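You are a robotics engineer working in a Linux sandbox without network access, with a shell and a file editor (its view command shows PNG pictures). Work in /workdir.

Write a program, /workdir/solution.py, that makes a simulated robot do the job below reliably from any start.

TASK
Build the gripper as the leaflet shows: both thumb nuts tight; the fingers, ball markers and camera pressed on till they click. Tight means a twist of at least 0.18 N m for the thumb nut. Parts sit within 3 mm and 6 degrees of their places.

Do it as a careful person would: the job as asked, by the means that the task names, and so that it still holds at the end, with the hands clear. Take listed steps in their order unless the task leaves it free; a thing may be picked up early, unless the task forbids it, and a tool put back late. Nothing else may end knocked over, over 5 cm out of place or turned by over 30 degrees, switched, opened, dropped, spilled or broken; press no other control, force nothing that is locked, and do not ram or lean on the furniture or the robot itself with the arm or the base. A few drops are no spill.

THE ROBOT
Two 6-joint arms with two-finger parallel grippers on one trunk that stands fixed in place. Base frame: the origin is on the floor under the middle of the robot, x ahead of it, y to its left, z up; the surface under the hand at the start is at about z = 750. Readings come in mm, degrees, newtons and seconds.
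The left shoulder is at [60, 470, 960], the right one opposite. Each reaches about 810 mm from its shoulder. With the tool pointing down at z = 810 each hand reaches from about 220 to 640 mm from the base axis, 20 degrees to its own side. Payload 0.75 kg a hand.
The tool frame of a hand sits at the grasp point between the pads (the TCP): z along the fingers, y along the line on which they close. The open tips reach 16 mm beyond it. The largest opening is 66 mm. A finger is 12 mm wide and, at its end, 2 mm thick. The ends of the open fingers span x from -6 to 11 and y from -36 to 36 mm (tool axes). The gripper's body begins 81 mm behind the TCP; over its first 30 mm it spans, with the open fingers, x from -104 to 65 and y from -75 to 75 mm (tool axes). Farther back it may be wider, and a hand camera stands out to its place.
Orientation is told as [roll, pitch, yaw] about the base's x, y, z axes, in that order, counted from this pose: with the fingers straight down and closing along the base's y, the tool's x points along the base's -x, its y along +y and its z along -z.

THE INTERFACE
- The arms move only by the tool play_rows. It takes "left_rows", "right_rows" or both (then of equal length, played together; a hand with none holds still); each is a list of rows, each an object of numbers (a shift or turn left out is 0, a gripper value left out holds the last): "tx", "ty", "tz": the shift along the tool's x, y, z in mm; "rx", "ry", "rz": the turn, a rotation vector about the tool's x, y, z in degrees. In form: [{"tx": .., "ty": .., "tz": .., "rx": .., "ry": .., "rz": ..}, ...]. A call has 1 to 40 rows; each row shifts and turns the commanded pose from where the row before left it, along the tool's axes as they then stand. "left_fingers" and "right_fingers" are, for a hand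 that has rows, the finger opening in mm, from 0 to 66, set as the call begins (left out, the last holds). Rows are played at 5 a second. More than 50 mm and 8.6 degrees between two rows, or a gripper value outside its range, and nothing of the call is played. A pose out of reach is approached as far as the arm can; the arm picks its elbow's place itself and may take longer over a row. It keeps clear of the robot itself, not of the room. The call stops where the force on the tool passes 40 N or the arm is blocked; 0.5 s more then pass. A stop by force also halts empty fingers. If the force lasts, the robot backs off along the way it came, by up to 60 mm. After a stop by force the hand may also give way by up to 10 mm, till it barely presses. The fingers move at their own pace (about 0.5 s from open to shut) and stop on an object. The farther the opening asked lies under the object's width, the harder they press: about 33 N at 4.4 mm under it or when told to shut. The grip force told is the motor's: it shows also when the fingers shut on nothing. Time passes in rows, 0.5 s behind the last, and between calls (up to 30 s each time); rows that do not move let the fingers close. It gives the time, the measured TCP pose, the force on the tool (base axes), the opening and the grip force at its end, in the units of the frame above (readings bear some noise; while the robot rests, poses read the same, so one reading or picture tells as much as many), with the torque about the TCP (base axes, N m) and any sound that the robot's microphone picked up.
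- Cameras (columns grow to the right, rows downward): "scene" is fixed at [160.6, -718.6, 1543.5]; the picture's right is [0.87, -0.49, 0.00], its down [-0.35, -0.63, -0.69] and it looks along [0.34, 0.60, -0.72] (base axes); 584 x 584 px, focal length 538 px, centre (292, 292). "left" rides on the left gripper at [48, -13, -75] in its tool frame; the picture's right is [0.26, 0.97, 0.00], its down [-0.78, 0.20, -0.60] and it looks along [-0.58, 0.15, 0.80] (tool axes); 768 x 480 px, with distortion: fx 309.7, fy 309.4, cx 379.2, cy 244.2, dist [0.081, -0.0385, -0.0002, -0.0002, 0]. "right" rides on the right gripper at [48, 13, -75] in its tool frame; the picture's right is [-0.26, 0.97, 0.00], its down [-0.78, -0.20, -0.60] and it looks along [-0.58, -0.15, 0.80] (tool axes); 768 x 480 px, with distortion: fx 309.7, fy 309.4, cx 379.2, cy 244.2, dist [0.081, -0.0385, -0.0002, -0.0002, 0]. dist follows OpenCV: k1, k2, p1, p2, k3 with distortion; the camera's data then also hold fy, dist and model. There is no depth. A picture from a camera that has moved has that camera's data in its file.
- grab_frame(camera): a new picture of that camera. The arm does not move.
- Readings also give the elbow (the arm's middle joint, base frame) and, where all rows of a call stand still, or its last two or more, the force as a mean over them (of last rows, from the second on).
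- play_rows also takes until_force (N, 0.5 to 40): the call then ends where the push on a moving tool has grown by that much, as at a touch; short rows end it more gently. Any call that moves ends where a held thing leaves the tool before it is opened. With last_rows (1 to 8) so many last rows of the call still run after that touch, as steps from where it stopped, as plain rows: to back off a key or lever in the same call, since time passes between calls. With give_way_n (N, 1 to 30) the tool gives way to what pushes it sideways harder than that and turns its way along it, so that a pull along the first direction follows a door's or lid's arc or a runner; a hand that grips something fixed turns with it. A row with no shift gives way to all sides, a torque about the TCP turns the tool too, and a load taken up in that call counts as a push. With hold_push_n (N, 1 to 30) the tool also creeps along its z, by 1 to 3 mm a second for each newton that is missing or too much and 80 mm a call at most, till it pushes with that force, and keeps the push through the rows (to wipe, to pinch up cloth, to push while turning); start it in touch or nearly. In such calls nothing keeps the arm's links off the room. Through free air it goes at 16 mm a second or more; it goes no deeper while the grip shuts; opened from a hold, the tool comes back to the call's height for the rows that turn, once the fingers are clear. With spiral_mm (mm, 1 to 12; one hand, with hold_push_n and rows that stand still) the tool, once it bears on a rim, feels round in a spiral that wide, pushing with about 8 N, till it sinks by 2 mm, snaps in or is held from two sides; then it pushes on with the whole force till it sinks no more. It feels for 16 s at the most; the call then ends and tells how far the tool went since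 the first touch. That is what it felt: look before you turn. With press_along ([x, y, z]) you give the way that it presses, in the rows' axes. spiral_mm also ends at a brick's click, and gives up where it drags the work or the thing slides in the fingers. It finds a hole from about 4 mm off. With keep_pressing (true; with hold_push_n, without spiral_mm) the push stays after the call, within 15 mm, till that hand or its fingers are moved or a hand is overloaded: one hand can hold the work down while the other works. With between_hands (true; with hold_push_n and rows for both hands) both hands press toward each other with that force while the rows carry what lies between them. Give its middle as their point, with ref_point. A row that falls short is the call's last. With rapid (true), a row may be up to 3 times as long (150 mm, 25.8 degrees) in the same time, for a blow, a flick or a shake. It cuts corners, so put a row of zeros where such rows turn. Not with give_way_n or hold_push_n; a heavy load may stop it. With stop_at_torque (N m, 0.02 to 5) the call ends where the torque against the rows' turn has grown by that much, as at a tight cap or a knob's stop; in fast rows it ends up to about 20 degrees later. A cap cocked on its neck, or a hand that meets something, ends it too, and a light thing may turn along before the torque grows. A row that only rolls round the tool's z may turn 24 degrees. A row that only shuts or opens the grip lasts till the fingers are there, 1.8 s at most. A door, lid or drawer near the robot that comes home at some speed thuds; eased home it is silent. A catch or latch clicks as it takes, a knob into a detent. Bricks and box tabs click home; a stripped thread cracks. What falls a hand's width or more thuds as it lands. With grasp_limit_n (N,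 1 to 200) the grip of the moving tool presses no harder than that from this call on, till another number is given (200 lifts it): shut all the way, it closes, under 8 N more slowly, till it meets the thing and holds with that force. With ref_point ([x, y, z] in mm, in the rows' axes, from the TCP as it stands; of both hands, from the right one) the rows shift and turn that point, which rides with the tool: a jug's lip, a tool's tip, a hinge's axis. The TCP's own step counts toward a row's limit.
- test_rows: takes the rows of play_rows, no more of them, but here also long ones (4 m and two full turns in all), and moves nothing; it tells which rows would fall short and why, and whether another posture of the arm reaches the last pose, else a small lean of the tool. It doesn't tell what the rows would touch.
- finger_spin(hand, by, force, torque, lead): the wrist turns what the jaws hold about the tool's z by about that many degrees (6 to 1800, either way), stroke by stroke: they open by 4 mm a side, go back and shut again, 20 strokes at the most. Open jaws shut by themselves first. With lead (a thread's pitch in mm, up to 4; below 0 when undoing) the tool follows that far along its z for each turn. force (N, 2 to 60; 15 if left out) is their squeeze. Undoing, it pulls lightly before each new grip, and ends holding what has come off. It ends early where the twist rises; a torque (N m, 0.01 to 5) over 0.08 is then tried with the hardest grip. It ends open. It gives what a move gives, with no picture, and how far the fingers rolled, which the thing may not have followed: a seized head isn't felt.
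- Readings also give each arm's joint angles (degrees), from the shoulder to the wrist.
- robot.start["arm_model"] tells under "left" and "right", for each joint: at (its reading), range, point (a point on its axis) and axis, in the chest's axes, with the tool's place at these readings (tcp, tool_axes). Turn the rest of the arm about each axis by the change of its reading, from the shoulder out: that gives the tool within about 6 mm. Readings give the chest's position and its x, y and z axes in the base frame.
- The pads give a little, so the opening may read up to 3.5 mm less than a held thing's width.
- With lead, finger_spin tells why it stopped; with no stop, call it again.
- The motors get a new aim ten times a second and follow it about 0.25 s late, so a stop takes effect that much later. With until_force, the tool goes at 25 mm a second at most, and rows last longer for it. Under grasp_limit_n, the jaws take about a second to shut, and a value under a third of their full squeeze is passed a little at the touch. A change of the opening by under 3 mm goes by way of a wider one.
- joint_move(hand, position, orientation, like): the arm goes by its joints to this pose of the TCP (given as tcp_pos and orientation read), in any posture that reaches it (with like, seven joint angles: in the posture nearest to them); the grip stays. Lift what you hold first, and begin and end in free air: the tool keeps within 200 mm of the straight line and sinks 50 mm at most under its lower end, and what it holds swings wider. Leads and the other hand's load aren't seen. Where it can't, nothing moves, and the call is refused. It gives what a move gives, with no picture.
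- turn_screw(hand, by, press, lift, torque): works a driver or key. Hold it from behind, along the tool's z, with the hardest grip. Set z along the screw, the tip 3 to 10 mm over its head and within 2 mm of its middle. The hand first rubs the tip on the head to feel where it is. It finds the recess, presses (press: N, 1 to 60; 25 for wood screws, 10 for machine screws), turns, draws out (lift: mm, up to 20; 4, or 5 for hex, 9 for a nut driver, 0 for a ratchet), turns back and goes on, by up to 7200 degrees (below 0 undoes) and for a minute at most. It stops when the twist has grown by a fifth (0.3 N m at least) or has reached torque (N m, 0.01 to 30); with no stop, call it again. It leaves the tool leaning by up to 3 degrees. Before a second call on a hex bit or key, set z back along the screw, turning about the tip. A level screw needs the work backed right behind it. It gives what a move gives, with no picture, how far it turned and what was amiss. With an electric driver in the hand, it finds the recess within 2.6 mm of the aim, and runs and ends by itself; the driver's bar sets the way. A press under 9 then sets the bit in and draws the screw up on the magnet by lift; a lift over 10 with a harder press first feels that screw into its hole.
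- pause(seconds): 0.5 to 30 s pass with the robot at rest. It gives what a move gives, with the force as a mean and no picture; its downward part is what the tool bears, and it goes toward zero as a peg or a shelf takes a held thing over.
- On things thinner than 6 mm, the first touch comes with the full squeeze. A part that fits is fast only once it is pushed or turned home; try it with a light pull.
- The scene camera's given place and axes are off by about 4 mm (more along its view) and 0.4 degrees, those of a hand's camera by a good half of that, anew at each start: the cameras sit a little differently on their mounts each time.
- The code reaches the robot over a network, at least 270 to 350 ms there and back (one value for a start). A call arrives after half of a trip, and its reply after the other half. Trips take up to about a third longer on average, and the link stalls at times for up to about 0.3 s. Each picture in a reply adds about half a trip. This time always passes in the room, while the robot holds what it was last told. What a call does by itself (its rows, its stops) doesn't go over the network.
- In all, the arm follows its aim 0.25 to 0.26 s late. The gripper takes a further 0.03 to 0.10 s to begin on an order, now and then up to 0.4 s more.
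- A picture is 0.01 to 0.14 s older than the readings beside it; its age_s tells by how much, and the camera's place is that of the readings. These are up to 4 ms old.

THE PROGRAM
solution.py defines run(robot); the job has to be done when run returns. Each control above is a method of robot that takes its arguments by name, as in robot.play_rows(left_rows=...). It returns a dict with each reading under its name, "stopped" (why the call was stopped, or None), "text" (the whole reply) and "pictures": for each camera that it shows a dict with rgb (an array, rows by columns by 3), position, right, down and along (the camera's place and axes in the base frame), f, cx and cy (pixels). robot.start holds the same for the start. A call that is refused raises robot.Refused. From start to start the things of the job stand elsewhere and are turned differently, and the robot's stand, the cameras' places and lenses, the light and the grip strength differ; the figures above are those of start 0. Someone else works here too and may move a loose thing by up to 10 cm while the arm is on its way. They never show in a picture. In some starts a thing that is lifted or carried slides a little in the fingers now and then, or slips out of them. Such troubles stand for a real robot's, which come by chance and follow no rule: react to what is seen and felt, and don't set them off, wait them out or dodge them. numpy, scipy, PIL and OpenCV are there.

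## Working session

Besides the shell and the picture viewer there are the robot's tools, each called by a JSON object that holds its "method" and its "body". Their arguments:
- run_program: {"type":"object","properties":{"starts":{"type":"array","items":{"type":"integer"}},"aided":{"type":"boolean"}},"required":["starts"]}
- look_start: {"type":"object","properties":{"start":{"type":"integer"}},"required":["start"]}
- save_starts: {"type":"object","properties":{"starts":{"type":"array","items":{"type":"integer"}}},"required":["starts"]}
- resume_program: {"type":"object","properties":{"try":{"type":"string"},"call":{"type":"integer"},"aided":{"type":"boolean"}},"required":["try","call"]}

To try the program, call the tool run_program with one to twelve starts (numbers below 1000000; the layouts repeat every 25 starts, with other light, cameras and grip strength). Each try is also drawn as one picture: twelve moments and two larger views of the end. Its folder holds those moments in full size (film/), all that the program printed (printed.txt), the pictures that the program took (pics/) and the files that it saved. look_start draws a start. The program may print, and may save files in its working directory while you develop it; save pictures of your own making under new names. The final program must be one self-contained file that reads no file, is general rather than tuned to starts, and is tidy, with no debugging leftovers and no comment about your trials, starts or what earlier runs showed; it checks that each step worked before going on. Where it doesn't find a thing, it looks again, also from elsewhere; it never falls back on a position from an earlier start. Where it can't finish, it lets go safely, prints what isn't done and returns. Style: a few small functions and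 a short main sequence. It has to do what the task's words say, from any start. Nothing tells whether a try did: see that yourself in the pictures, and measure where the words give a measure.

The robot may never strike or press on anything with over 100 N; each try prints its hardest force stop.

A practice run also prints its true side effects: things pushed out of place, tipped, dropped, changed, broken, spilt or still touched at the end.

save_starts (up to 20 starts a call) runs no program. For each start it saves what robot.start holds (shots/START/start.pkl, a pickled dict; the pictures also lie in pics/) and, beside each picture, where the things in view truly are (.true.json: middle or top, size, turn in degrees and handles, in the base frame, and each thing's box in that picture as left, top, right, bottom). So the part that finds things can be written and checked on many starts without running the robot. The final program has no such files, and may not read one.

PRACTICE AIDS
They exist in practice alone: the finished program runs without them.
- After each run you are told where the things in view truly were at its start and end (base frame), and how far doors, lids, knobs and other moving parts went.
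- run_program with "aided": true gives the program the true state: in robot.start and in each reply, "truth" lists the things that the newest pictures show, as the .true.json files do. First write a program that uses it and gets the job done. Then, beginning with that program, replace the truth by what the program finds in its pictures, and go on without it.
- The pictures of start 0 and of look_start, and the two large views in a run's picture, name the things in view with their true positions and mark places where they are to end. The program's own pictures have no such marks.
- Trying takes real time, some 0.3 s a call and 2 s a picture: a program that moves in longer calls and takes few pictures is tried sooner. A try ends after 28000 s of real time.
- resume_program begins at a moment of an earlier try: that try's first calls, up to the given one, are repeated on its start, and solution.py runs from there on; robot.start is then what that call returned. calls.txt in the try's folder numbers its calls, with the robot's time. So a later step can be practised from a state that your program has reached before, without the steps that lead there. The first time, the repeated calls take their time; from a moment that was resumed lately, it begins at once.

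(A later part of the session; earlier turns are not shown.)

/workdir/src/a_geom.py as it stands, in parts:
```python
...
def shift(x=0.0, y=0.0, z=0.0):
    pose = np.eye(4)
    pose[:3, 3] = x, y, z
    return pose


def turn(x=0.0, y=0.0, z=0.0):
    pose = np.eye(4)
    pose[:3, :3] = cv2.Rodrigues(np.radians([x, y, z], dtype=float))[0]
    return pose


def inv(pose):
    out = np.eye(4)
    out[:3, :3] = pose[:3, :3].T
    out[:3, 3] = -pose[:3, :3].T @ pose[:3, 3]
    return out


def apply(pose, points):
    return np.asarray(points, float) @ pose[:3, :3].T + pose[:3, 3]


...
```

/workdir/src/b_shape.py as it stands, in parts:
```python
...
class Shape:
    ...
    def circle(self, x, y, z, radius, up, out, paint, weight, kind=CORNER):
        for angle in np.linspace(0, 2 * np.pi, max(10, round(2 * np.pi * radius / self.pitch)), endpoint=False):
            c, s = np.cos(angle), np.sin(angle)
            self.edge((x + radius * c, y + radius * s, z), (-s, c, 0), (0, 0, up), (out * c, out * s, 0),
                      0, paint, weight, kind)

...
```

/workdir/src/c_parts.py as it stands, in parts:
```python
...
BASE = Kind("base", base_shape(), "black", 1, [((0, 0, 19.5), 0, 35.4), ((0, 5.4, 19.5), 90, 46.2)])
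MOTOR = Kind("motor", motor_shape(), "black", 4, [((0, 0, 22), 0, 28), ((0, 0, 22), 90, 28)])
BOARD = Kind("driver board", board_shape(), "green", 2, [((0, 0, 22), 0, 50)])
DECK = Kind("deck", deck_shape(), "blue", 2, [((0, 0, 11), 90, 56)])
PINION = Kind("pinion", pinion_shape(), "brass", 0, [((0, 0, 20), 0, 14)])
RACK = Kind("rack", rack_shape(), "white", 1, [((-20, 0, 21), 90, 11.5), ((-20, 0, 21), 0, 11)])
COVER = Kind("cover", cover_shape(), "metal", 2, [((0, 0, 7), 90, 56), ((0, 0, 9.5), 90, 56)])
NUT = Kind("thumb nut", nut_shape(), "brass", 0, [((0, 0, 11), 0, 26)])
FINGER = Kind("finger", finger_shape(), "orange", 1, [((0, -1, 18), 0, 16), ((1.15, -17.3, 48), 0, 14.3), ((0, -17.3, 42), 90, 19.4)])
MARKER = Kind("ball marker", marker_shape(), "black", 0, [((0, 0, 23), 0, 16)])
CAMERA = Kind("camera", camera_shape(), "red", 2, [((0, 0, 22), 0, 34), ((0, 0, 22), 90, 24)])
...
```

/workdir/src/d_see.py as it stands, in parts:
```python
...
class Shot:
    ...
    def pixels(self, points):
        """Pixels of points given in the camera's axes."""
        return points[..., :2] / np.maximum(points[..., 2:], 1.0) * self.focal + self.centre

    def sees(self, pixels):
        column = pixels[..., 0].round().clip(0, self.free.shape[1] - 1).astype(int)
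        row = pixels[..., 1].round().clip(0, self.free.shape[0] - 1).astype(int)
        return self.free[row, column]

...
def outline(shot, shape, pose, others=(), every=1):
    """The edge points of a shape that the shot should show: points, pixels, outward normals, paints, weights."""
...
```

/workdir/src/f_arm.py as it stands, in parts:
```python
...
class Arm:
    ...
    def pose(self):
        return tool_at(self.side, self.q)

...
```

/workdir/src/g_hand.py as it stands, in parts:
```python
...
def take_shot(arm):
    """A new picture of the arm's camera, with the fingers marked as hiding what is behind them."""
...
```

{"method": "run_program", "body": {"starts": [2,7,15,19,21,34,38,49], "aided": true}}

```text
start 2: the program ran to its end; ended at 122 s after 60 calls; force stops 0; side effects: none; picture: runs/011_start2/film.png
truly, at the start (base frame, mm): gripper base middle [465.0, -11.0, 789.0], turned 139.0 degrees; driver board middle [457.0, 350.0, 769.0], turned -90.0 degrees; guide deck middle [629.0, 342.0, 774.0], turned 77.0 degrees; brass pinion middle [494.0, -173.0, 762.0], turned -86.0 degrees; slotted cover middle [531.0, 390.0, 769.0], turned -90.0 degrees; toothed rack middle [690.0, -228.0, 756.0], turned 105.0 degrees; toothed rack middle [583.0, -492.0, 770.0], turned 76.0 degrees; thumb nut middle [439.0, -377.0, 761.0], turned -19.0 degrees; thumb nut middle [445.0, -478.0, 757.0], turned -151.0 degrees; gripper finger middle [783.0, -290.0, 781.0], turned -118.0 degrees; gripper finger middle [418.0, -202.0, 781.0], turned 160.0 degrees; ball marker middle [529.0, -306.0, 779.0], turned 21.0 degrees; ball marker middle [537.0, -344.0, 779.0], turned -122.0 degrees; wrist camera middle [545.0, -176.0, 768.0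], turned 98.0 degrees; table scale tare button middle [444.0, 620.0, 769.0], slid to -0.0 (shut 0.0, open 2.0); table scale middle [530.0, 675.0, 759.0], turned -90.0 degrees
truly, at the end (base frame, mm): gripper base middle [465.0, -11.0, 789.0], turned 139.0 degrees; stepper motor middle [480.0, 549.0, 777.0], turned 115.0 degrees; driver board middle [457.0, 350.0, 769.0], turned -90.0 degrees; guide deck middle [629.0, 342.0, 774.0], turned 77.0 degrees; slotted cover middle [531.0, 390.0, 769.0], turned -90.0 degrees; toothed rack middle [690.0, -228.0, 756.0], turned 105.0 degrees; toothed rack middle [583.0, -492.0, 770.0], turned 76.0 degrees; thumb nut middle [439.0, -377.0, 761.0], turned -19.0 degrees; thumb nut middle [445.0, -478.0, 757.0], turned -151.0 degrees; gripper finger middle [783.0, -290.0, 781.0], turned -118.0 degrees; gripper finger middle [418.0, -202.0, 781.0], turned 160.0 degrees; ball marker middle [529.0, -306.0, 779.0], turned 21.0 degrees; ball marker middle [537.0, -344.0, 779.0], turned -122.0 degrees; wrist camera middle [545.0, -176.0, 768.0], turned 98.0 degrees; table scale tare button middle [444.0, 620.0, 769.0], slid to -0.0 (shut 0.0, open 2.0)
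truly, parts that move: table scale tare button slides from 0 (shut) to 2 (open) mm: -0 at the start, -0 to -0 on the way, -0 at the end; test lamp switch turns from -7 (shut) to 7 (open) degrees: 7 at the start, 7 to 7 on the way, 7 at the end

start 7: the program ran to its end; ended at 119 s after 58 calls; force stops 0; side effects: none; picture: runs/011_start7/film.png
truly, at the start (base frame, mm): gripper base middle [508.0, 177.0, 789.0], turned 179.0 degrees; stepper motor middle [550.0, 591.0, 777.0], turned -161.0 degrees; driver board middle [451.0, 416.0, 769.0], turned -88.0 degrees; guide deck middle [383.0, 443.0, 765.0], turned 93.0 degrees; brass pinion middle [596.0, -63.0, 762.0], turned 104.0 degrees; slotted cover middle [523.0, 460.0, 769.0], turned -88.0 degrees; toothed rack middle [533.0, -137.0, 770.0], turned 90.0 degrees; toothed rack middle [598.0, -308.0, 774.0], turned -10.0 degrees; thumb nut middle [399.0, 57.0, 757.0], turned 176.0 degrees; thumb nut middle [549.0, -58.0, 757.0], turned -174.0 degrees; gripper finger middle [477.0, -236.0, 785.0], turned -40.0 degrees; gripper finger middle [583.0, -427.0, 781.0], turned 137.0 degrees; ball marker middle [556.0, -352.0, 779.0], turned 65.0 degrees; ball marker middle [406.0, -36.0, 775.0], turned -83.0 degrees; wrist camera middle [684.0, -267.0, 768.0], turned 148.0 degrees; finger tray middle [535.0, -280.0, 756.0], turned -90.0 degrees
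truly, at the end (base frame, mm): gripper base middle [508.0, 177.0, 789.0], turned 179.0 degrees; stepper motor middle [550.0, 591.0, 777.0], turned -161.0 degrees; driver board middle [451.0, 416.0, 769.0], turned -88.0 degrees; guide deck middle [383.0, 443.0, 765.0], turned 93.0 degrees; brass pinion middle [596.0, -63.0, 762.0], turned 104.0 degrees; slotted cover middle [523.0, 460.0, 769.0], turned -88.0 degrees; toothed rack middle [533.0, -137.0, 770.0], turned 90.0 degrees; toothed rack middle [598.0, -308.0, 774.0], turned -10.0 degrees; thumb nut middle [399.0, 57.0, 757.0], turned 176.0 degrees; thumb nut middle [549.0, -58.0, 757.0], turned -174.0 degrees; gripper finger middle [477.0, -236.0, 785.0], turned -40.0 degrees; gripper finger middle [583.0, -427.0, 781.0], turned 137.0 degrees; ball marker middle [556.0, -352.0, 779.0], turned 65.0 degrees; ball marker middle [406.0, -36.0, 775.0], turned -83.0 degrees; wrist camera middle [684.0, -267.0, 768.0], turned 148.0 degrees; table scale tare button middle [444.0, 670.0, 769.0], slid to -0.0 (shut 0.0, open 2.0)
truly, parts that move: table scale tare button slides from 0 (shut) to 2 (open) mm: -0 at the start, -0 to -0 on the way, -0 at the end; test lamp switch turns from -7 (shut) to 7 (open) degrees: 7 at the start, 7 to 7 on the way, 7 at the end

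start 15: the program ran to its end; ended at 121 s after 60 calls; force stops 0; side effects: none; picture: runs/011_start15/film.png
truly, at the start (base frame, mm): gripper base middle [455.0, -100.0, 789.0], turned -164.0 degrees; stepper motor middle [507.0, 399.0, 781.0], turned -60.0 degrees; guide deck middle [726.0, 446.0, 769.0], turned -168.0 degrees; brass pinion middle [455.0, -541.0, 762.0], turned -63.0 degrees; slotted cover middle [574.0, 383.0, 769.0], turned -90.0 degrees; toothed rack middle [478.0, -420.0, 774.0], turned 84.0 degrees; toothed rack middle [792.0, -444.0, 770.0], turned 127.0 degrees; thumb nut middle [608.0, -135.0, 757.0], turned -102.0 degrees; thumb nut middle [655.0, -204.0, 757.0], turned -171.0 degrees; gripper finger middle [763.0, -242.0, 781.0], turned -106.0 degrees; gripper finger middle [540.0, -550.0, 781.0], turned 70.0 degrees; ball marker middle [602.0, -288.0, 779.0], turned 76.0 degrees; ball marker middle [619.0, -560.0, 775.0], turned 28.0 degrees; wrist camera middle [597.0, -222.0, 768.0], turned 128.0 degrees
truly, at the end (base frame, mm): gripper base middle [455.0, -100.0, 789.0], turned -164.0 degrees; stepper motor middle [507.0, 399.0, 781.0], turned -60.0 degrees; driver board middle [500.0, 342.0, 769.0], turned -90.0 degrees; guide deck middle [726.0, 446.0, 769.0], turned -168.0 degrees; brass pinion middle [455.0, -541.0, 762.0], turned -63.0 degrees; slotted cover middle [574.0, 383.0, 769.0], turned -90.0 degrees; toothed rack middle [478.0, -420.0, 774.0], turned 84.0 degrees; toothed rack middle [792.0, -444.0, 770.0], turned 127.0 degrees; thumb nut middle [608.0, -135.0, 757.0], turned -102.0 degrees; thumb nut middle [655.0, -204.0, 757.0], turned -171.0 degrees; gripper finger middle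 [763.0, -242.0, 781.0], turned -106.0 degrees; gripper finger middle [540.0, -550.0, 781.0], turned 70.0 degrees; ball marker middle [602.0, -288.0, 779.0], turned 76.0 degrees; ball marker middle [619.0, -560.0, 775.0], turned 28.0 degrees; wrist camera middle [597.0, -222.0, 768.0], turned 128.0 degrees; table scale tare button middle [494.0, 570.0, 769.0], slid to -0.0 (shut 0.0, open 2.0)
truly, parts that move: table scale tare button slides from 0 (shut) to 2 (open) mm: -0 at the start, -0 to -0 on the way, -0 at the end; test lamp switch turns from -7 (shut) to 7 (open) degrees: 7 at the start, 7 to 7 on the way, 7 at the end

start 19: the program ran to its end; ended at 141 s after 60 calls; force stops 0; side effects: none; picture: runs/011_start19/film.png
truly, at the start (base frame, mm): gripper base middle [499.0, 123.0, 789.0], turned -20.0 degrees; stepper motor middle [541.0, 569.0, 777.0], turned -3.0 degrees; driver board middle [491.0, 377.0, 769.0], turned -91.0 degrees; guide deck middle [648.0, 413.0, 774.0], turned -91.0 degrees; brass pinion middle [498.0, -219.0, 766.0], turned -25.0 degrees; slotted cover middle [566.0, 415.0, 769.0], turned -91.0 degrees; toothed rack middle [538.0, -36.0, 770.0], turned -75.0 degrees; toothed rack middle [648.0, -299.0, 774.0], turned -72.0 degrees; thumb nut middle [559.0, -356.0, 761.0], turned 19.0 degrees; thumb nut middle [617.0, -445.0, 757.0], turned -150.0 degrees; gripper finger middle [482.0, -306.0, 785.0], turned 21.0 degrees; gripper finger middle [468.0, -442.0, 781.0], turned -22.0 degrees; ball marker middle [599.0, -339.0, 779.0], turned 13.0 degrees; ball marker middle [500.0, -106.0, 775.0], turned 77.0 degrees; wrist camera middle [522.0, -432.0, 768.0], turned 23.0 degrees; finger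 tray middle [585.0, -280.0, 756.0], turned -90.0 degrees
truly, at the end (base frame, mm): gripper base middle [499.0, 123.0, 789.0], turned -20.0 degrees; stepper motor middle [541.0, 569.0, 777.0], turned -3.0 degrees; driver board middle [491.0, 377.0, 769.0], turned -91.0 degrees; guide deck middle [648.0, 413.0, 774.0], turned -91.0 degrees; brass pinion middle [498.0, -219.0, 766.0], turned -25.0 degrees; slotted cover middle [566.0, 415.0, 769.0], turned -91.0 degrees; toothed rack middle [538.0, -36.0, 770.0], turned -75.0 degrees; toothed rack middle [648.0, -299.0, 774.0], turned -72.0 degrees; thumb nut middle [559.0, -356.0, 761.0], turned 19.0 degrees; thumb nut middle [617.0, -445.0, 757.0], turned -150.0 degrees; gripper finger middle [482.0, -306.0, 785.0], turned 21.0 degrees; gripper finger middle [468.0, -442.0, 781.0], turned -22.0 degrees; ball marker middle [599.0, -339.0, 779.0], turned 13.0 degrees; ball marker middle [500.0, -106.0, 775.0], turned 77.0 degrees; wrist camera middle [522.0, -432.0, 768.0], turned 23.0 degrees; table scale tare button middle [494.0, 670.0, 769.0], slid to -0.0 (shut 0.0, open 2.0)
truly, parts that move: table scale tare button slides from 0 (shut) to 2 (open) mm: -0 at the start, -0 to -0 on the way, -0 at the end; test lamp switch turns from -7 (shut) to 7 (open) degrees: 7 at the start, 7 to 7 on the way, 7 at the end

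start 21: the program ran to its end; ended at 135 s after 60 calls; force stops 0; side effects: none; picture: runs/011_start21/film.png
truly, at the start (base frame, mm): gripper base middle [531.0, -122.0, 789.0], turned 90.0 degrees; stepper motor middle [571.0, 62.0, 777.0], turned 144.0 degrees; driver board middle [433.0, 306.0, 769.0], turned -88.0 degrees; guide deck middle [646.0, 312.0, 767.0], turned -88.0 degrees; brass pinion middle [435.0, -255.0, 762.0], turned -163.0 degrees; slotted cover middle [506.0, 349.0, 769.0], turned -88.0 degrees; toothed rack middle [602.0, -408.0, 774.0], turned 174.0 degrees; toothed rack middle [686.0, -413.0, 770.0], turned 4.0 degrees; thumb nut middle [731.0, -255.0, 757.0], turned 20.0 degrees; thumb nut middle [693.0, -312.0, 757.0], turned -27.0 degrees; gripper finger middle [562.0, -303.0, 785.0], turned -170.0 degrees; gripper finger middle [791.0, -392.0, 781.0], turned 37.0 degrees; ball marker middle [374.0, -295.0, 775.0], turned 55.0 degrees; ball marker middle [477.0, -305.0, 779.0], turned 170.0 degrees; wrist camera middle [520.0, -575.0, 768.0], turned -171.0 degrees; finger tray middle [535.0, -380.0, 756.0], turned -90.0 degrees
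truly, at the end (base frame, mm): gripper base middle [531.0, -122.0, 789.0], turned 90.0 degrees; stepper motor middle [571.0, 62.0, 777.0], turned 144.0 degrees; driver board middle [433.0, 306.0, 769.0], turned -88.0 degrees; guide deck middle [646.0, 312.0, 767.0], turned -88.0 degrees; brass pinion middle [435.0, -255.0, 762.0], turned -163.0 degrees; slotted cover middle [506.0, 349.0, 769.0], turned -88.0 degrees; toothed rack middle [602.0, -408.0, 774.0], turned 174.0 degrees; toothed rack middle [686.0, -413.0, 770.0], turned 4.0 degrees; thumb nut middle [731.0, -255.0, 757.0], turned 20.0 degrees; thumb nut middle [693.0, -312.0, 757.0], turned -27.0 degrees; gripper finger middle [562.0, -303.0, 785.0], turned -170.0 degrees; gripper finger middle [791.0, -392.0, 781.0], turned 37.0 degrees; ball marker middle [374.0, -295.0, 775.0], turned 55.0 degrees; ball marker middle [477.0, -305.0, 779.0], turned 170.0 degrees; wrist camera middle [520.0, -575.0, 768.0], turned -171.0 degrees; table scale tare button middle [444.0, 570.0, 769.0], slid to -0.0 (shut 0.0, open 2.0)
truly, parts that move: table scale tare button slides from 0 (shut) to 2 (open) mm: -0 at the start, -0 to -0 on the way, -0 at the end; test lamp switch turns from -7 (shut) to 7 (open) degrees: 7 at the start, 7 to 7 on the way, 7 at the end

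start 34: the program ran to its end; ended at 124 s after 60 calls; force stops 0; side effects: none; picture: runs/011_start34/film.png
truly, at the start (base frame, mm): gripper base middle [461.0, -58.0, 789.0], turned -176.0 degrees; stepper motor middle [481.0, 142.0, 777.0], turned -72.0 degrees; driver board middle [435.0, 299.0, 769.0], turned -92.0 degrees; guide deck middle [592.0, 334.0, 774.0], turned -92.0 degrees; brass pinion middle [612.0, -499.0, 766.0], turned -98.0 degrees; slotted cover middle [510.0, 337.0, 769.0], turned -92.0 degrees; toothed rack middle [601.0, -161.0, 770.0], turned 175.0 degrees; toothed rack middle [572.0, -281.0, 770.0], turned 3.0 degrees; thumb nut middle [731.0, -398.0, 757.0], turned 164.0 degrees; thumb nut middle [626.0, -364.0, 761.0], turned 96.0 degrees; gripper finger middle [659.0, -560.0, 781.0], turned -23.0 degrees; gripper finger middle [392.0, -451.0, 781.0], turned 164.0 degrees; ball marker middle [391.0, -371.0, 775.0], turned 6.0 degrees; ball marker middle [476.0, -493.0, 779.0], turned -58.0 degrees; wrist camera middle [541.0, -629.0, 768.0], turned -35.0 degrees; finger tray middle [535.0, -430.0, 756.0], turned -90.0 degrees
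truly, at the end (base frame, mm): gripper base middle [461.0, -58.0, 789.0], turned -176.0 degrees; stepper motor middle [481.0, 142.0, 777.0], turned -72.0 degrees; driver board middle [435.0, 299.0, 769.0], turned -92.0 degrees; guide deck middle [592.0, 334.0, 774.0], turned -92.0 degrees; brass pinion middle [612.0, -499.0, 766.0], turned -98.0 degrees; slotted cover middle [510.0, 337.0, 769.0], turned -92.0 degrees; toothed rack middle [601.0, -161.0, 770.0], turned 175.0 degrees; toothed rack middle [572.0, -281.0, 770.0], turned 3.0 degrees; thumb nut middle [731.0, -398.0, 757.0], turned 164.0 degrees; thumb nut middle [626.0, -364.0, 761.0], turned 96.0 degrees; gripper finger middle [659.0, -560.0, 781.0], turned -23.0 degrees; gripper finger middle [392.0, -451.0, 781.0], turned 164.0 degrees; ball marker middle [391.0, -371.0, 775.0], turned 6.0 degrees; ball marker middle [476.0, -493.0, 779.0], turned -58.0 degrees; wrist camera middle [541.0, -629.0, 768.0], turned -35.0 degrees; table scale tare button middle [444.0, 520.0, 769.0], slid to -0.0 (shut 0.0, open 2.0)
truly, parts that move: table scale tare button slides from 0 (shut) to 2 (open) mm: -0 at the start, -0 to -0 on the way, -0 at the end; test lamp switch turns from -7 (shut) to 7 (open) degrees: 7 at the start, 7 to 7 on the way, 7 at the end

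start 38: the program ran to its end; ended at 120 s after 60 calls; force stops 0; side effects: none; picture: runs/011_start38/film.png
truly, at the start (base frame, mm): gripper base middle [457.0, 39.0, 789.0], turned 66.0 degrees; stepper motor middle [396.0, 368.0, 777.0], turned 107.0 degrees; driver board middle [457.0, 350.0, 769.0], turned -90.0 degrees; guide deck middle [613.0, 390.0, 774.0], turned -90.0 degrees; brass pinion middle [600.0, -131.0, 762.0], turned -180.0 degrees; slotted cover middle [531.0, 390.0, 769.0], turned -90.0 degrees; toothed rack middle [612.0, -469.0, 770.0], turned -76.0 degrees; toothed rack middle [744.0, -367.0, 770.0], turned -50.0 degrees; thumb nut middle [707.0, -289.0, 757.0], turned 92.0 degrees; thumb nut middle [475.0, -165.0, 757.0], turned 155.0 degrees; gripper finger middle [393.0, -180.0, 781.0], turned -90.0 degrees; gripper finger middle [482.0, -411.0, 785.0], turned -22.0 degrees; ball marker middle [716.0, -235.0, 775.0], turned 91.0 degrees; ball marker middle [589.0, -525.0, 775.0], turned 168.0 degrees; wrist camera middle [466.0, -493.0, 768.0], turned 105.0 degrees; finger tray middle [523.0, -332.0, 756.0], turned -89.0 degrees
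truly, at the end (base frame, mm): gripper base middle [457.0, 39.0, 789.0], turned 66.0 degrees; stepper motor middle [396.0, 368.0, 777.0], turned 107.0 degrees; driver board middle [457.0, 350.0, 769.0], turned -90.0 degrees; guide deck middle [613.0, 390.0, 774.0], turned -90.0 degrees; brass pinion middle [600.0, -131.0, 762.0], turned -180.0 degrees; slotted cover middle [531.0, 390.0, 769.0], turned -90.0 degrees; toothed rack middle [612.0, -469.0, 770.0], turned -76.0 degrees; toothed rack middle [744.0, -367.0, 770.0], turned -50.0 degrees; thumb nut middle [707.0, -289.0, 757.0], turned 92.0 degrees; thumb nut middle [475.0, -165.0, 757.0], turned 155.0 degrees; gripper finger middle [393.0, -180.0, 781.0], turned -90.0 degrees; gripper finger middle [482.0, -411.0, 785.0], turned -22.0 degrees; ball marker middle [716.0, -235.0, 775.0], turned 91.0 degrees; ball marker middle [589.0, -525.0, 775.0], turned 168.0 degrees; wrist camera middle [466.0, -493.0, 768.0], turned 105.0 degrees; table scale tare button middle [444.0, 620.0, 769.0], slid to -0.0 (shut 0.0, open 2.0)
truly, parts that move: table scale tare button slides from 0 (shut) to 2 (open) mm: -0 at the start, -0 to -0 on the way, -0 at the end; test lamp switch turns from -7 (shut) to 7 (open) degrees: 7 at the start, 7 to 7 on the way, 7 at the end

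start 49: the program ran to its end; ended at 123 s after 60 calls; force stops 0; side effects: none; picture: runs/011_start49/film.png
truly, at the start (base frame, mm): gripper base middle [414.0, 96.0, 789.0], turned -179.0 degrees; stepper motor middle [391.0, 341.0, 777.0], turned -176.0 degrees; driver board middle [457.0, 300.0, 769.0], turned -90.0 degrees; guide deck middle [666.0, 408.0, 770.0], turned 162.0 degrees; brass pinion middle [607.0, 32.0, 762.0], turned -104.0 degrees; slotted cover middle [531.0, 340.0, 769.0], turned -90.0 degrees; toothed rack middle [411.0, -190.0, 770.0], turned 141.0 degrees; toothed rack middle [510.0, -160.0, 770.0], turned 45.0 degrees; thumb nut middle [583.0, -133.0, 757.0], turned 69.0 degrees; thumb nut middle [610.0, -452.0, 761.0], turned -4.0 degrees; gripper finger middle [556.0, -81.0, 781.0], turned -107.0 degrees; ball marker middle [580.0, -353.0, 779.0], turned 160.0 degrees; ball marker middle [503.0, -213.0, 775.0], turned -109.0 degrees; wrist camera middle [635.0, -310.0, 772.0], turned 76.0 degrees; finger tray middle [535.0, -380.0, 756.0], turned -90.0 degrees
truly, at the end (base frame, mm): gripper base middle [414.0, 96.0, 789.0], turned -179.0 degrees; stepper motor middle [391.0, 341.0, 777.0], turned -176.0 degrees; driver board middle [457.0, 300.0, 769.0], turned -90.0 degrees; guide deck middle [666.0, 408.0, 770.0], turned 162.0 degrees; brass pinion middle [607.0, 32.0, 762.0], turned -104.0 degrees; slotted cover middle [531.0, 340.0, 769.0], turned -90.0 degrees; toothed rack middle [411.0, -190.0, 770.0], turned 141.0 degrees; toothed rack middle [510.0, -160.0, 770.0], turned 45.0 degrees; thumb nut middle [583.0, -133.0, 757.0], turned 69.0 degrees; thumb nut middle [610.0, -452.0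, 761.0], turned -4.0 degrees; gripper finger middle [556.0, -81.0, 781.0], turned -107.0 degrees; gripper finger middle [535.0, -464.0, 785.0], turned 52.0 degrees; ball marker middle [580.0, -353.0, 779.0], turned 160.0 degrees; ball marker middle [503.0, -213.0, 775.0], turned -109.0 degrees; wrist camera middle [635.0, -310.0, 772.0], turned 76.0 degrees; table scale tare button middle [444.0, 570.0, 769.0], slid to -0.0 (shut 0.0, open 2.0)
truly, parts that move: table scale tare button slides from 0 (shut) to 2 (open) mm: -0 at the start, -0 to -0 on the way, -0 at the end; test lamp switch turns from -7 (shut) to 7 (open) degrees: 7 at the start, 7 to 7 on the way, 7 at the end
```

```bash
cd /workdir; cat runs/011_start19/log.txt; grep -h "^\[" runs/011_start*/log.txt | cut -c1-80; cat runs/011_start*/log.txt | awk '/^(left|right)/{printf "%s ", $3} /none/{printf "%s ", $0}'
cat > dev/env.py <<'E'
import os,sys,pickle,json,glob,time
os.chdir('/workdir')
for f in sorted(glob.glob('src/*.py')):exec(compile(open(f).read(),f,'exec'))
np.set_printoptions(precision=2,suppress=True,linewidth=170)
NAMES={'gripper base':BASE,'stepper motor':MOTOR,'driver board':BOARD,'guide deck':DECK,'brass pinion':PINION,'toothed rack':RACK,'slotted cover':COVER,'thumb nut':NUT,'gripper finger':FINGER,'ball marker':MARKER,'wrist camera':CAMERA}
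def true_pose(t):
    k=NAMES[t['name']];return shift(*t['centre'])@turn(z=t['yaw']+180*(k in(FINGER,RACK)))@shift(*-k.shape.middle*((1,0,1) if k is RACK else 1))
class FakeArm(Arm):
    def __init__(s,v,err):
        s.side,s.raw,s.mount,s.gap,s.errors=v['side'],v['raw'],v['mount'],v['gap'],err;s.robot=s;s.v=v
    def grab_frame(s,camera):return {'pictures':{camera:s.v['pic']}}
def load(run,tags=('survey',)):
    V,err,base=pickle.load(open(f'runs/{run}/V.pkl','rb'));out=[]
    for v in V:
        if v['tag'] in tags:out.append((take_shot(FakeArm(v,(err[:12] if v['side']=='left' else err[12:])*(v['tag']!='first'))),v))
    return out
def show(shot,gam=.7):return (255*(shot.rgb/255)**gam).astype('uint8')[...,::-1].copy()
def draw(shot,items,n=400,crop=True,focus=None):
    im=show(shot);L=[outline(shot,s,p,[(a,b) for a,b in items if b is not p])[1] for s,p in items];px=np.concatenate(L)
    f=px if focus is None or not len(L[focus]) else L[focus]
    if not len(f):f=np.array([[100,0],[668,480.]])
    lo,hi=f.min(0),f.max(0);c=(lo+hi)/2;h=(hi-lo).max()/2+15;k=n/(2*h)
    M=np.array([[k,0,n/2-k*c[0]],[0,k,n/2-k*c[1]]])
    im=cv2.warpAffine(im,M,(n,n),flags=cv2.INTER_CUBIC)
    for u in px@M[:,:2].T+M[:,2]:cv2.circle(im,tuple(np.round(u*16).astype(int)),14,(0,255,0),-1,cv2.LINE_AA,4)
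    return im
def grid(L,cols):
    L=L+[L[0]*0]*(-len(L)%cols)
    return np.vstack([np.hstack(L[i:i+cols]) for i in range(0,len(L),cols)])
def ortho(shot,P,xs,ys,res):
    X,Y=np.meshgrid(np.arange(*xs,res),np.arange(*ys,res));pts=apply(inv(shot.pose)@P,np.stack([X,Y,0*X],-1));px=shot.pixels(pts)
    return cv2.remap(show(shot),px.astype('f4'),None,cv2.INTER_LINEAR),shot.sees(px)&(pts[...,2]>20),pts[...,2]
E
cat > dev/t1.py <<'E'
exec(open('/workdir/dev/env.py').read())
L=[]
for r in('011_start2','011_start15','011_start21','011_start34'):
    best=None
    for sh,v in load(r):
        im,ok,d=ortho(sh,shift(z=750),(100,1000),(-850,800),1.8);X,Y=np.meshgrid(np.arange(100,1000,1.8),np.arange(-850,800,1.8))
        c=np.where(ok,np.hypot(X-sh.pose[0,3],Y-sh.pose[1,3]),9e9)
        if best is None:best=c;out=im*ok[...,None]
        else:m=c<best;out[m]=im[m];best=np.minimum(best,c)
    for x in(200,300):out[::8,int((x-100)/1.8)]=(0,0,255)
    L.append(out[::-1])
cv2.imwrite('tmp/o.png',np.hstack(L))
E
python3 dev/t1.py
```

```text
left 0 0.77 [ 3.27 -6.29  7.08 -2.12 -1.02  1.2 ] 1.0 [29.69 15.81 91.71 17.43 60.02  4.33]
left 1 0.76 [0.82 2.56 1.5  0.75 0.61 0.03] 3.3 [ 49.58  29.56  80.31 -18.39  58.38 119.68]
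left 2 0.74 [-0.3   1.16  0.48  0.3   0.19 -0.23] 5.0 [ 43.53  39.34  59.57  -7.42  74.22 137.48]
left 3 0.79 [ 0.88 -0.58  0.28 -0.31  0.25 -0.14] 3.1 [ 33.7   40.24  57.26   7.    75.19 164.5 ]
left 4 0.74 [ 1.65 -0.28  1.44 -0.04 -0.3  -0.1 ] 2.5 [ 16.64  26.16  97.4   50.3   46.55 146.08]
left 5 0.82 [ 0.2  -0.01  0.35 -0.15  0.09 -0.05] 0.8 [30.06 28.71 87.09 18.51 52.01  2.34]
[ 0.    0.18 -0.01 -2.16  0.63  0.53  0.26  0.66  1.45  0.31  0.07  0.04] [0.68 0.25 0.28 0.11 0.16 0.48 0.59 0.88 0.89 0.11 0.2  0.25] [500.38 129.93 750.72] -19.536379105836247
right 0 0.77 [ 16.09 -15.8   -0.12  -2.34  -2.25   0.21] 2.0 [ 67.68  43.07  57.68 -37.02  59.32 -52.39]
right 1 0.78 [-7.4   3.24 -2.29 -0.68  0.3   1.26] 4.0 [ 36.28  60.62  39.61  48.93  59.02 133.81]
right 2 0.79 [ 0.38  0.1  -0.26  0.19  0.13 -0.01] 0.8 [  51.46   55.1    38.18    0.98   56.97 -122.61]
right 3 0.8 [ 0.73  0.44  0.7   0.44  0.21 -0.24] 5.3 [  70.39   58.34   43.56  -49.18   57.21 -133.48]
right 4 0.81 [ 0.98  0.01  0.16  0.08 -0.04  0.03] 2.1 [  70.35   58.68   43.3   -49.64   57.3  -133.92]
[-0.17 -0.    0.36  2.13 -2.52  0.7  -1.46  3.47 -0.24  0.11 -0.09 -0.02] [0.09 0.26 0.34 0.09 0.13 0.36 0.68 0.91 0.8  0.12 0.2  0.25] [501.   129.78 749.23] -19.16029258815824
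[-0.19 -0.24  0.19  1.78  0.1  -1.43 -0.59 -0.62  1.49 -0.1   0.02  0.05] [0.67 
[ 0.88  0.44 -0.37 -1.95 -0.79 -1.67  2.98  0.1   2.03  0.29  0.49  0.27] [0.16 
[ 0.    0.18 -0.01 -2.16  0.63  0.53  0.26  0.66  1.45  0.31  0.07  0.04] [0.68 
[-0.17 -0.    0.36  2.13 -2.52  0.7  -1.46  3.47 -0.24  0.11 -0.09 -0.02] [0.09 
[ 0.31  0.32 -0.37 -1.05 -2.    1.6   0.31  0.88  2.38  0.07  0.12  0.05] [0.63 
[ 0.33  0.19  0.35 -4.24  2.1   0.17  0.01  1.65  0.96  0.08  0.03  0.02] [0.12 
[ 0.04 -0.05  0.09  1.4  -0.43  3.01 -0.08 -0.44 -1.56 -0.17 -0.09 -0.12] [0.67 
[ 0.57  0.13  0.05 -2.1   1.39  0.57 -1.22 -2.56  1.71  0.1   0.21  0.19] [0.13 
[ 0.06 -0.19  0.35  0.74 -0.54  1.93 -0.05 -0.1  -2.15  0.14  0.08  0.02] [0.66 
[ 0.46  0.16  0.03 -1.4   0.02 -0.99 -0.62  2.03  4.19  0.55  0.   -0.  ] [0.13 
[-0.02  0.13  0.08  0.2   0.94  2.04  0.55 -2.14  1.74  0.    0.09  0.02] [0.67 
[ 0.46  0.21 -0.3  -0.18 -0.61 -4.77  2.43  0.85  0.68 -0.17  0.43  0.2 ] [0.11 
[-0.03  0.   -0.22  0.41 -1.07 -3.21 -0.76 -2.12  2.08 -0.11 -0.05  0.03] [0.67 
[ 0.71 -0.02 -0.21 -0.78 -2.61  1.11 -1.09  0.06  1.83 -0.18 -0.05  0.  ] [0.1  
[-0.1   0.16  0.09 -2.91  1.68 -2.69 -0.98 -0.12 -0.33  0.19  0.07  0.11] [0.68 
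[ 1.31  0.32 -0.18 -1.56 -1.68  0.94 -0.46  1.38  0.18 -0.09 -0.11 -0.05] [0.12 
0.75 0.78 0.83 0.79 0.79 0.83 0.76 0.76 0.76 0.74 0.76 0.75 0.77 0.76 0.74 0.79 0.74 0.82 0.77 0.78 0.79 0.8 0.81 0.81 0.79 0.8 0.83 0.76 0.83 0.8 0.83 0.84 0.86 0.84 0.81 0.79 0.81 0.87 0.87 0.81 0.81 0.82 0.82 0.81 0.8 0.8 0.73 0.8 0.84 0.82 0.76 0.79 0.8 0.81 0.83 0.76 0.75 0.85 0.81 0.83 0.85 0.81 0.83 0.8 0.8 0.72 0.79 0.84 0.79 0.78 0.71 0.82 0.78 0.79 0.76 0.79 0.79 0.79 0.83 0.83 0.81 0.78 0.74 0.79 0.78 0.81 0.74 0.76 0.71 0.76 0.78 0.85 0.8 
```

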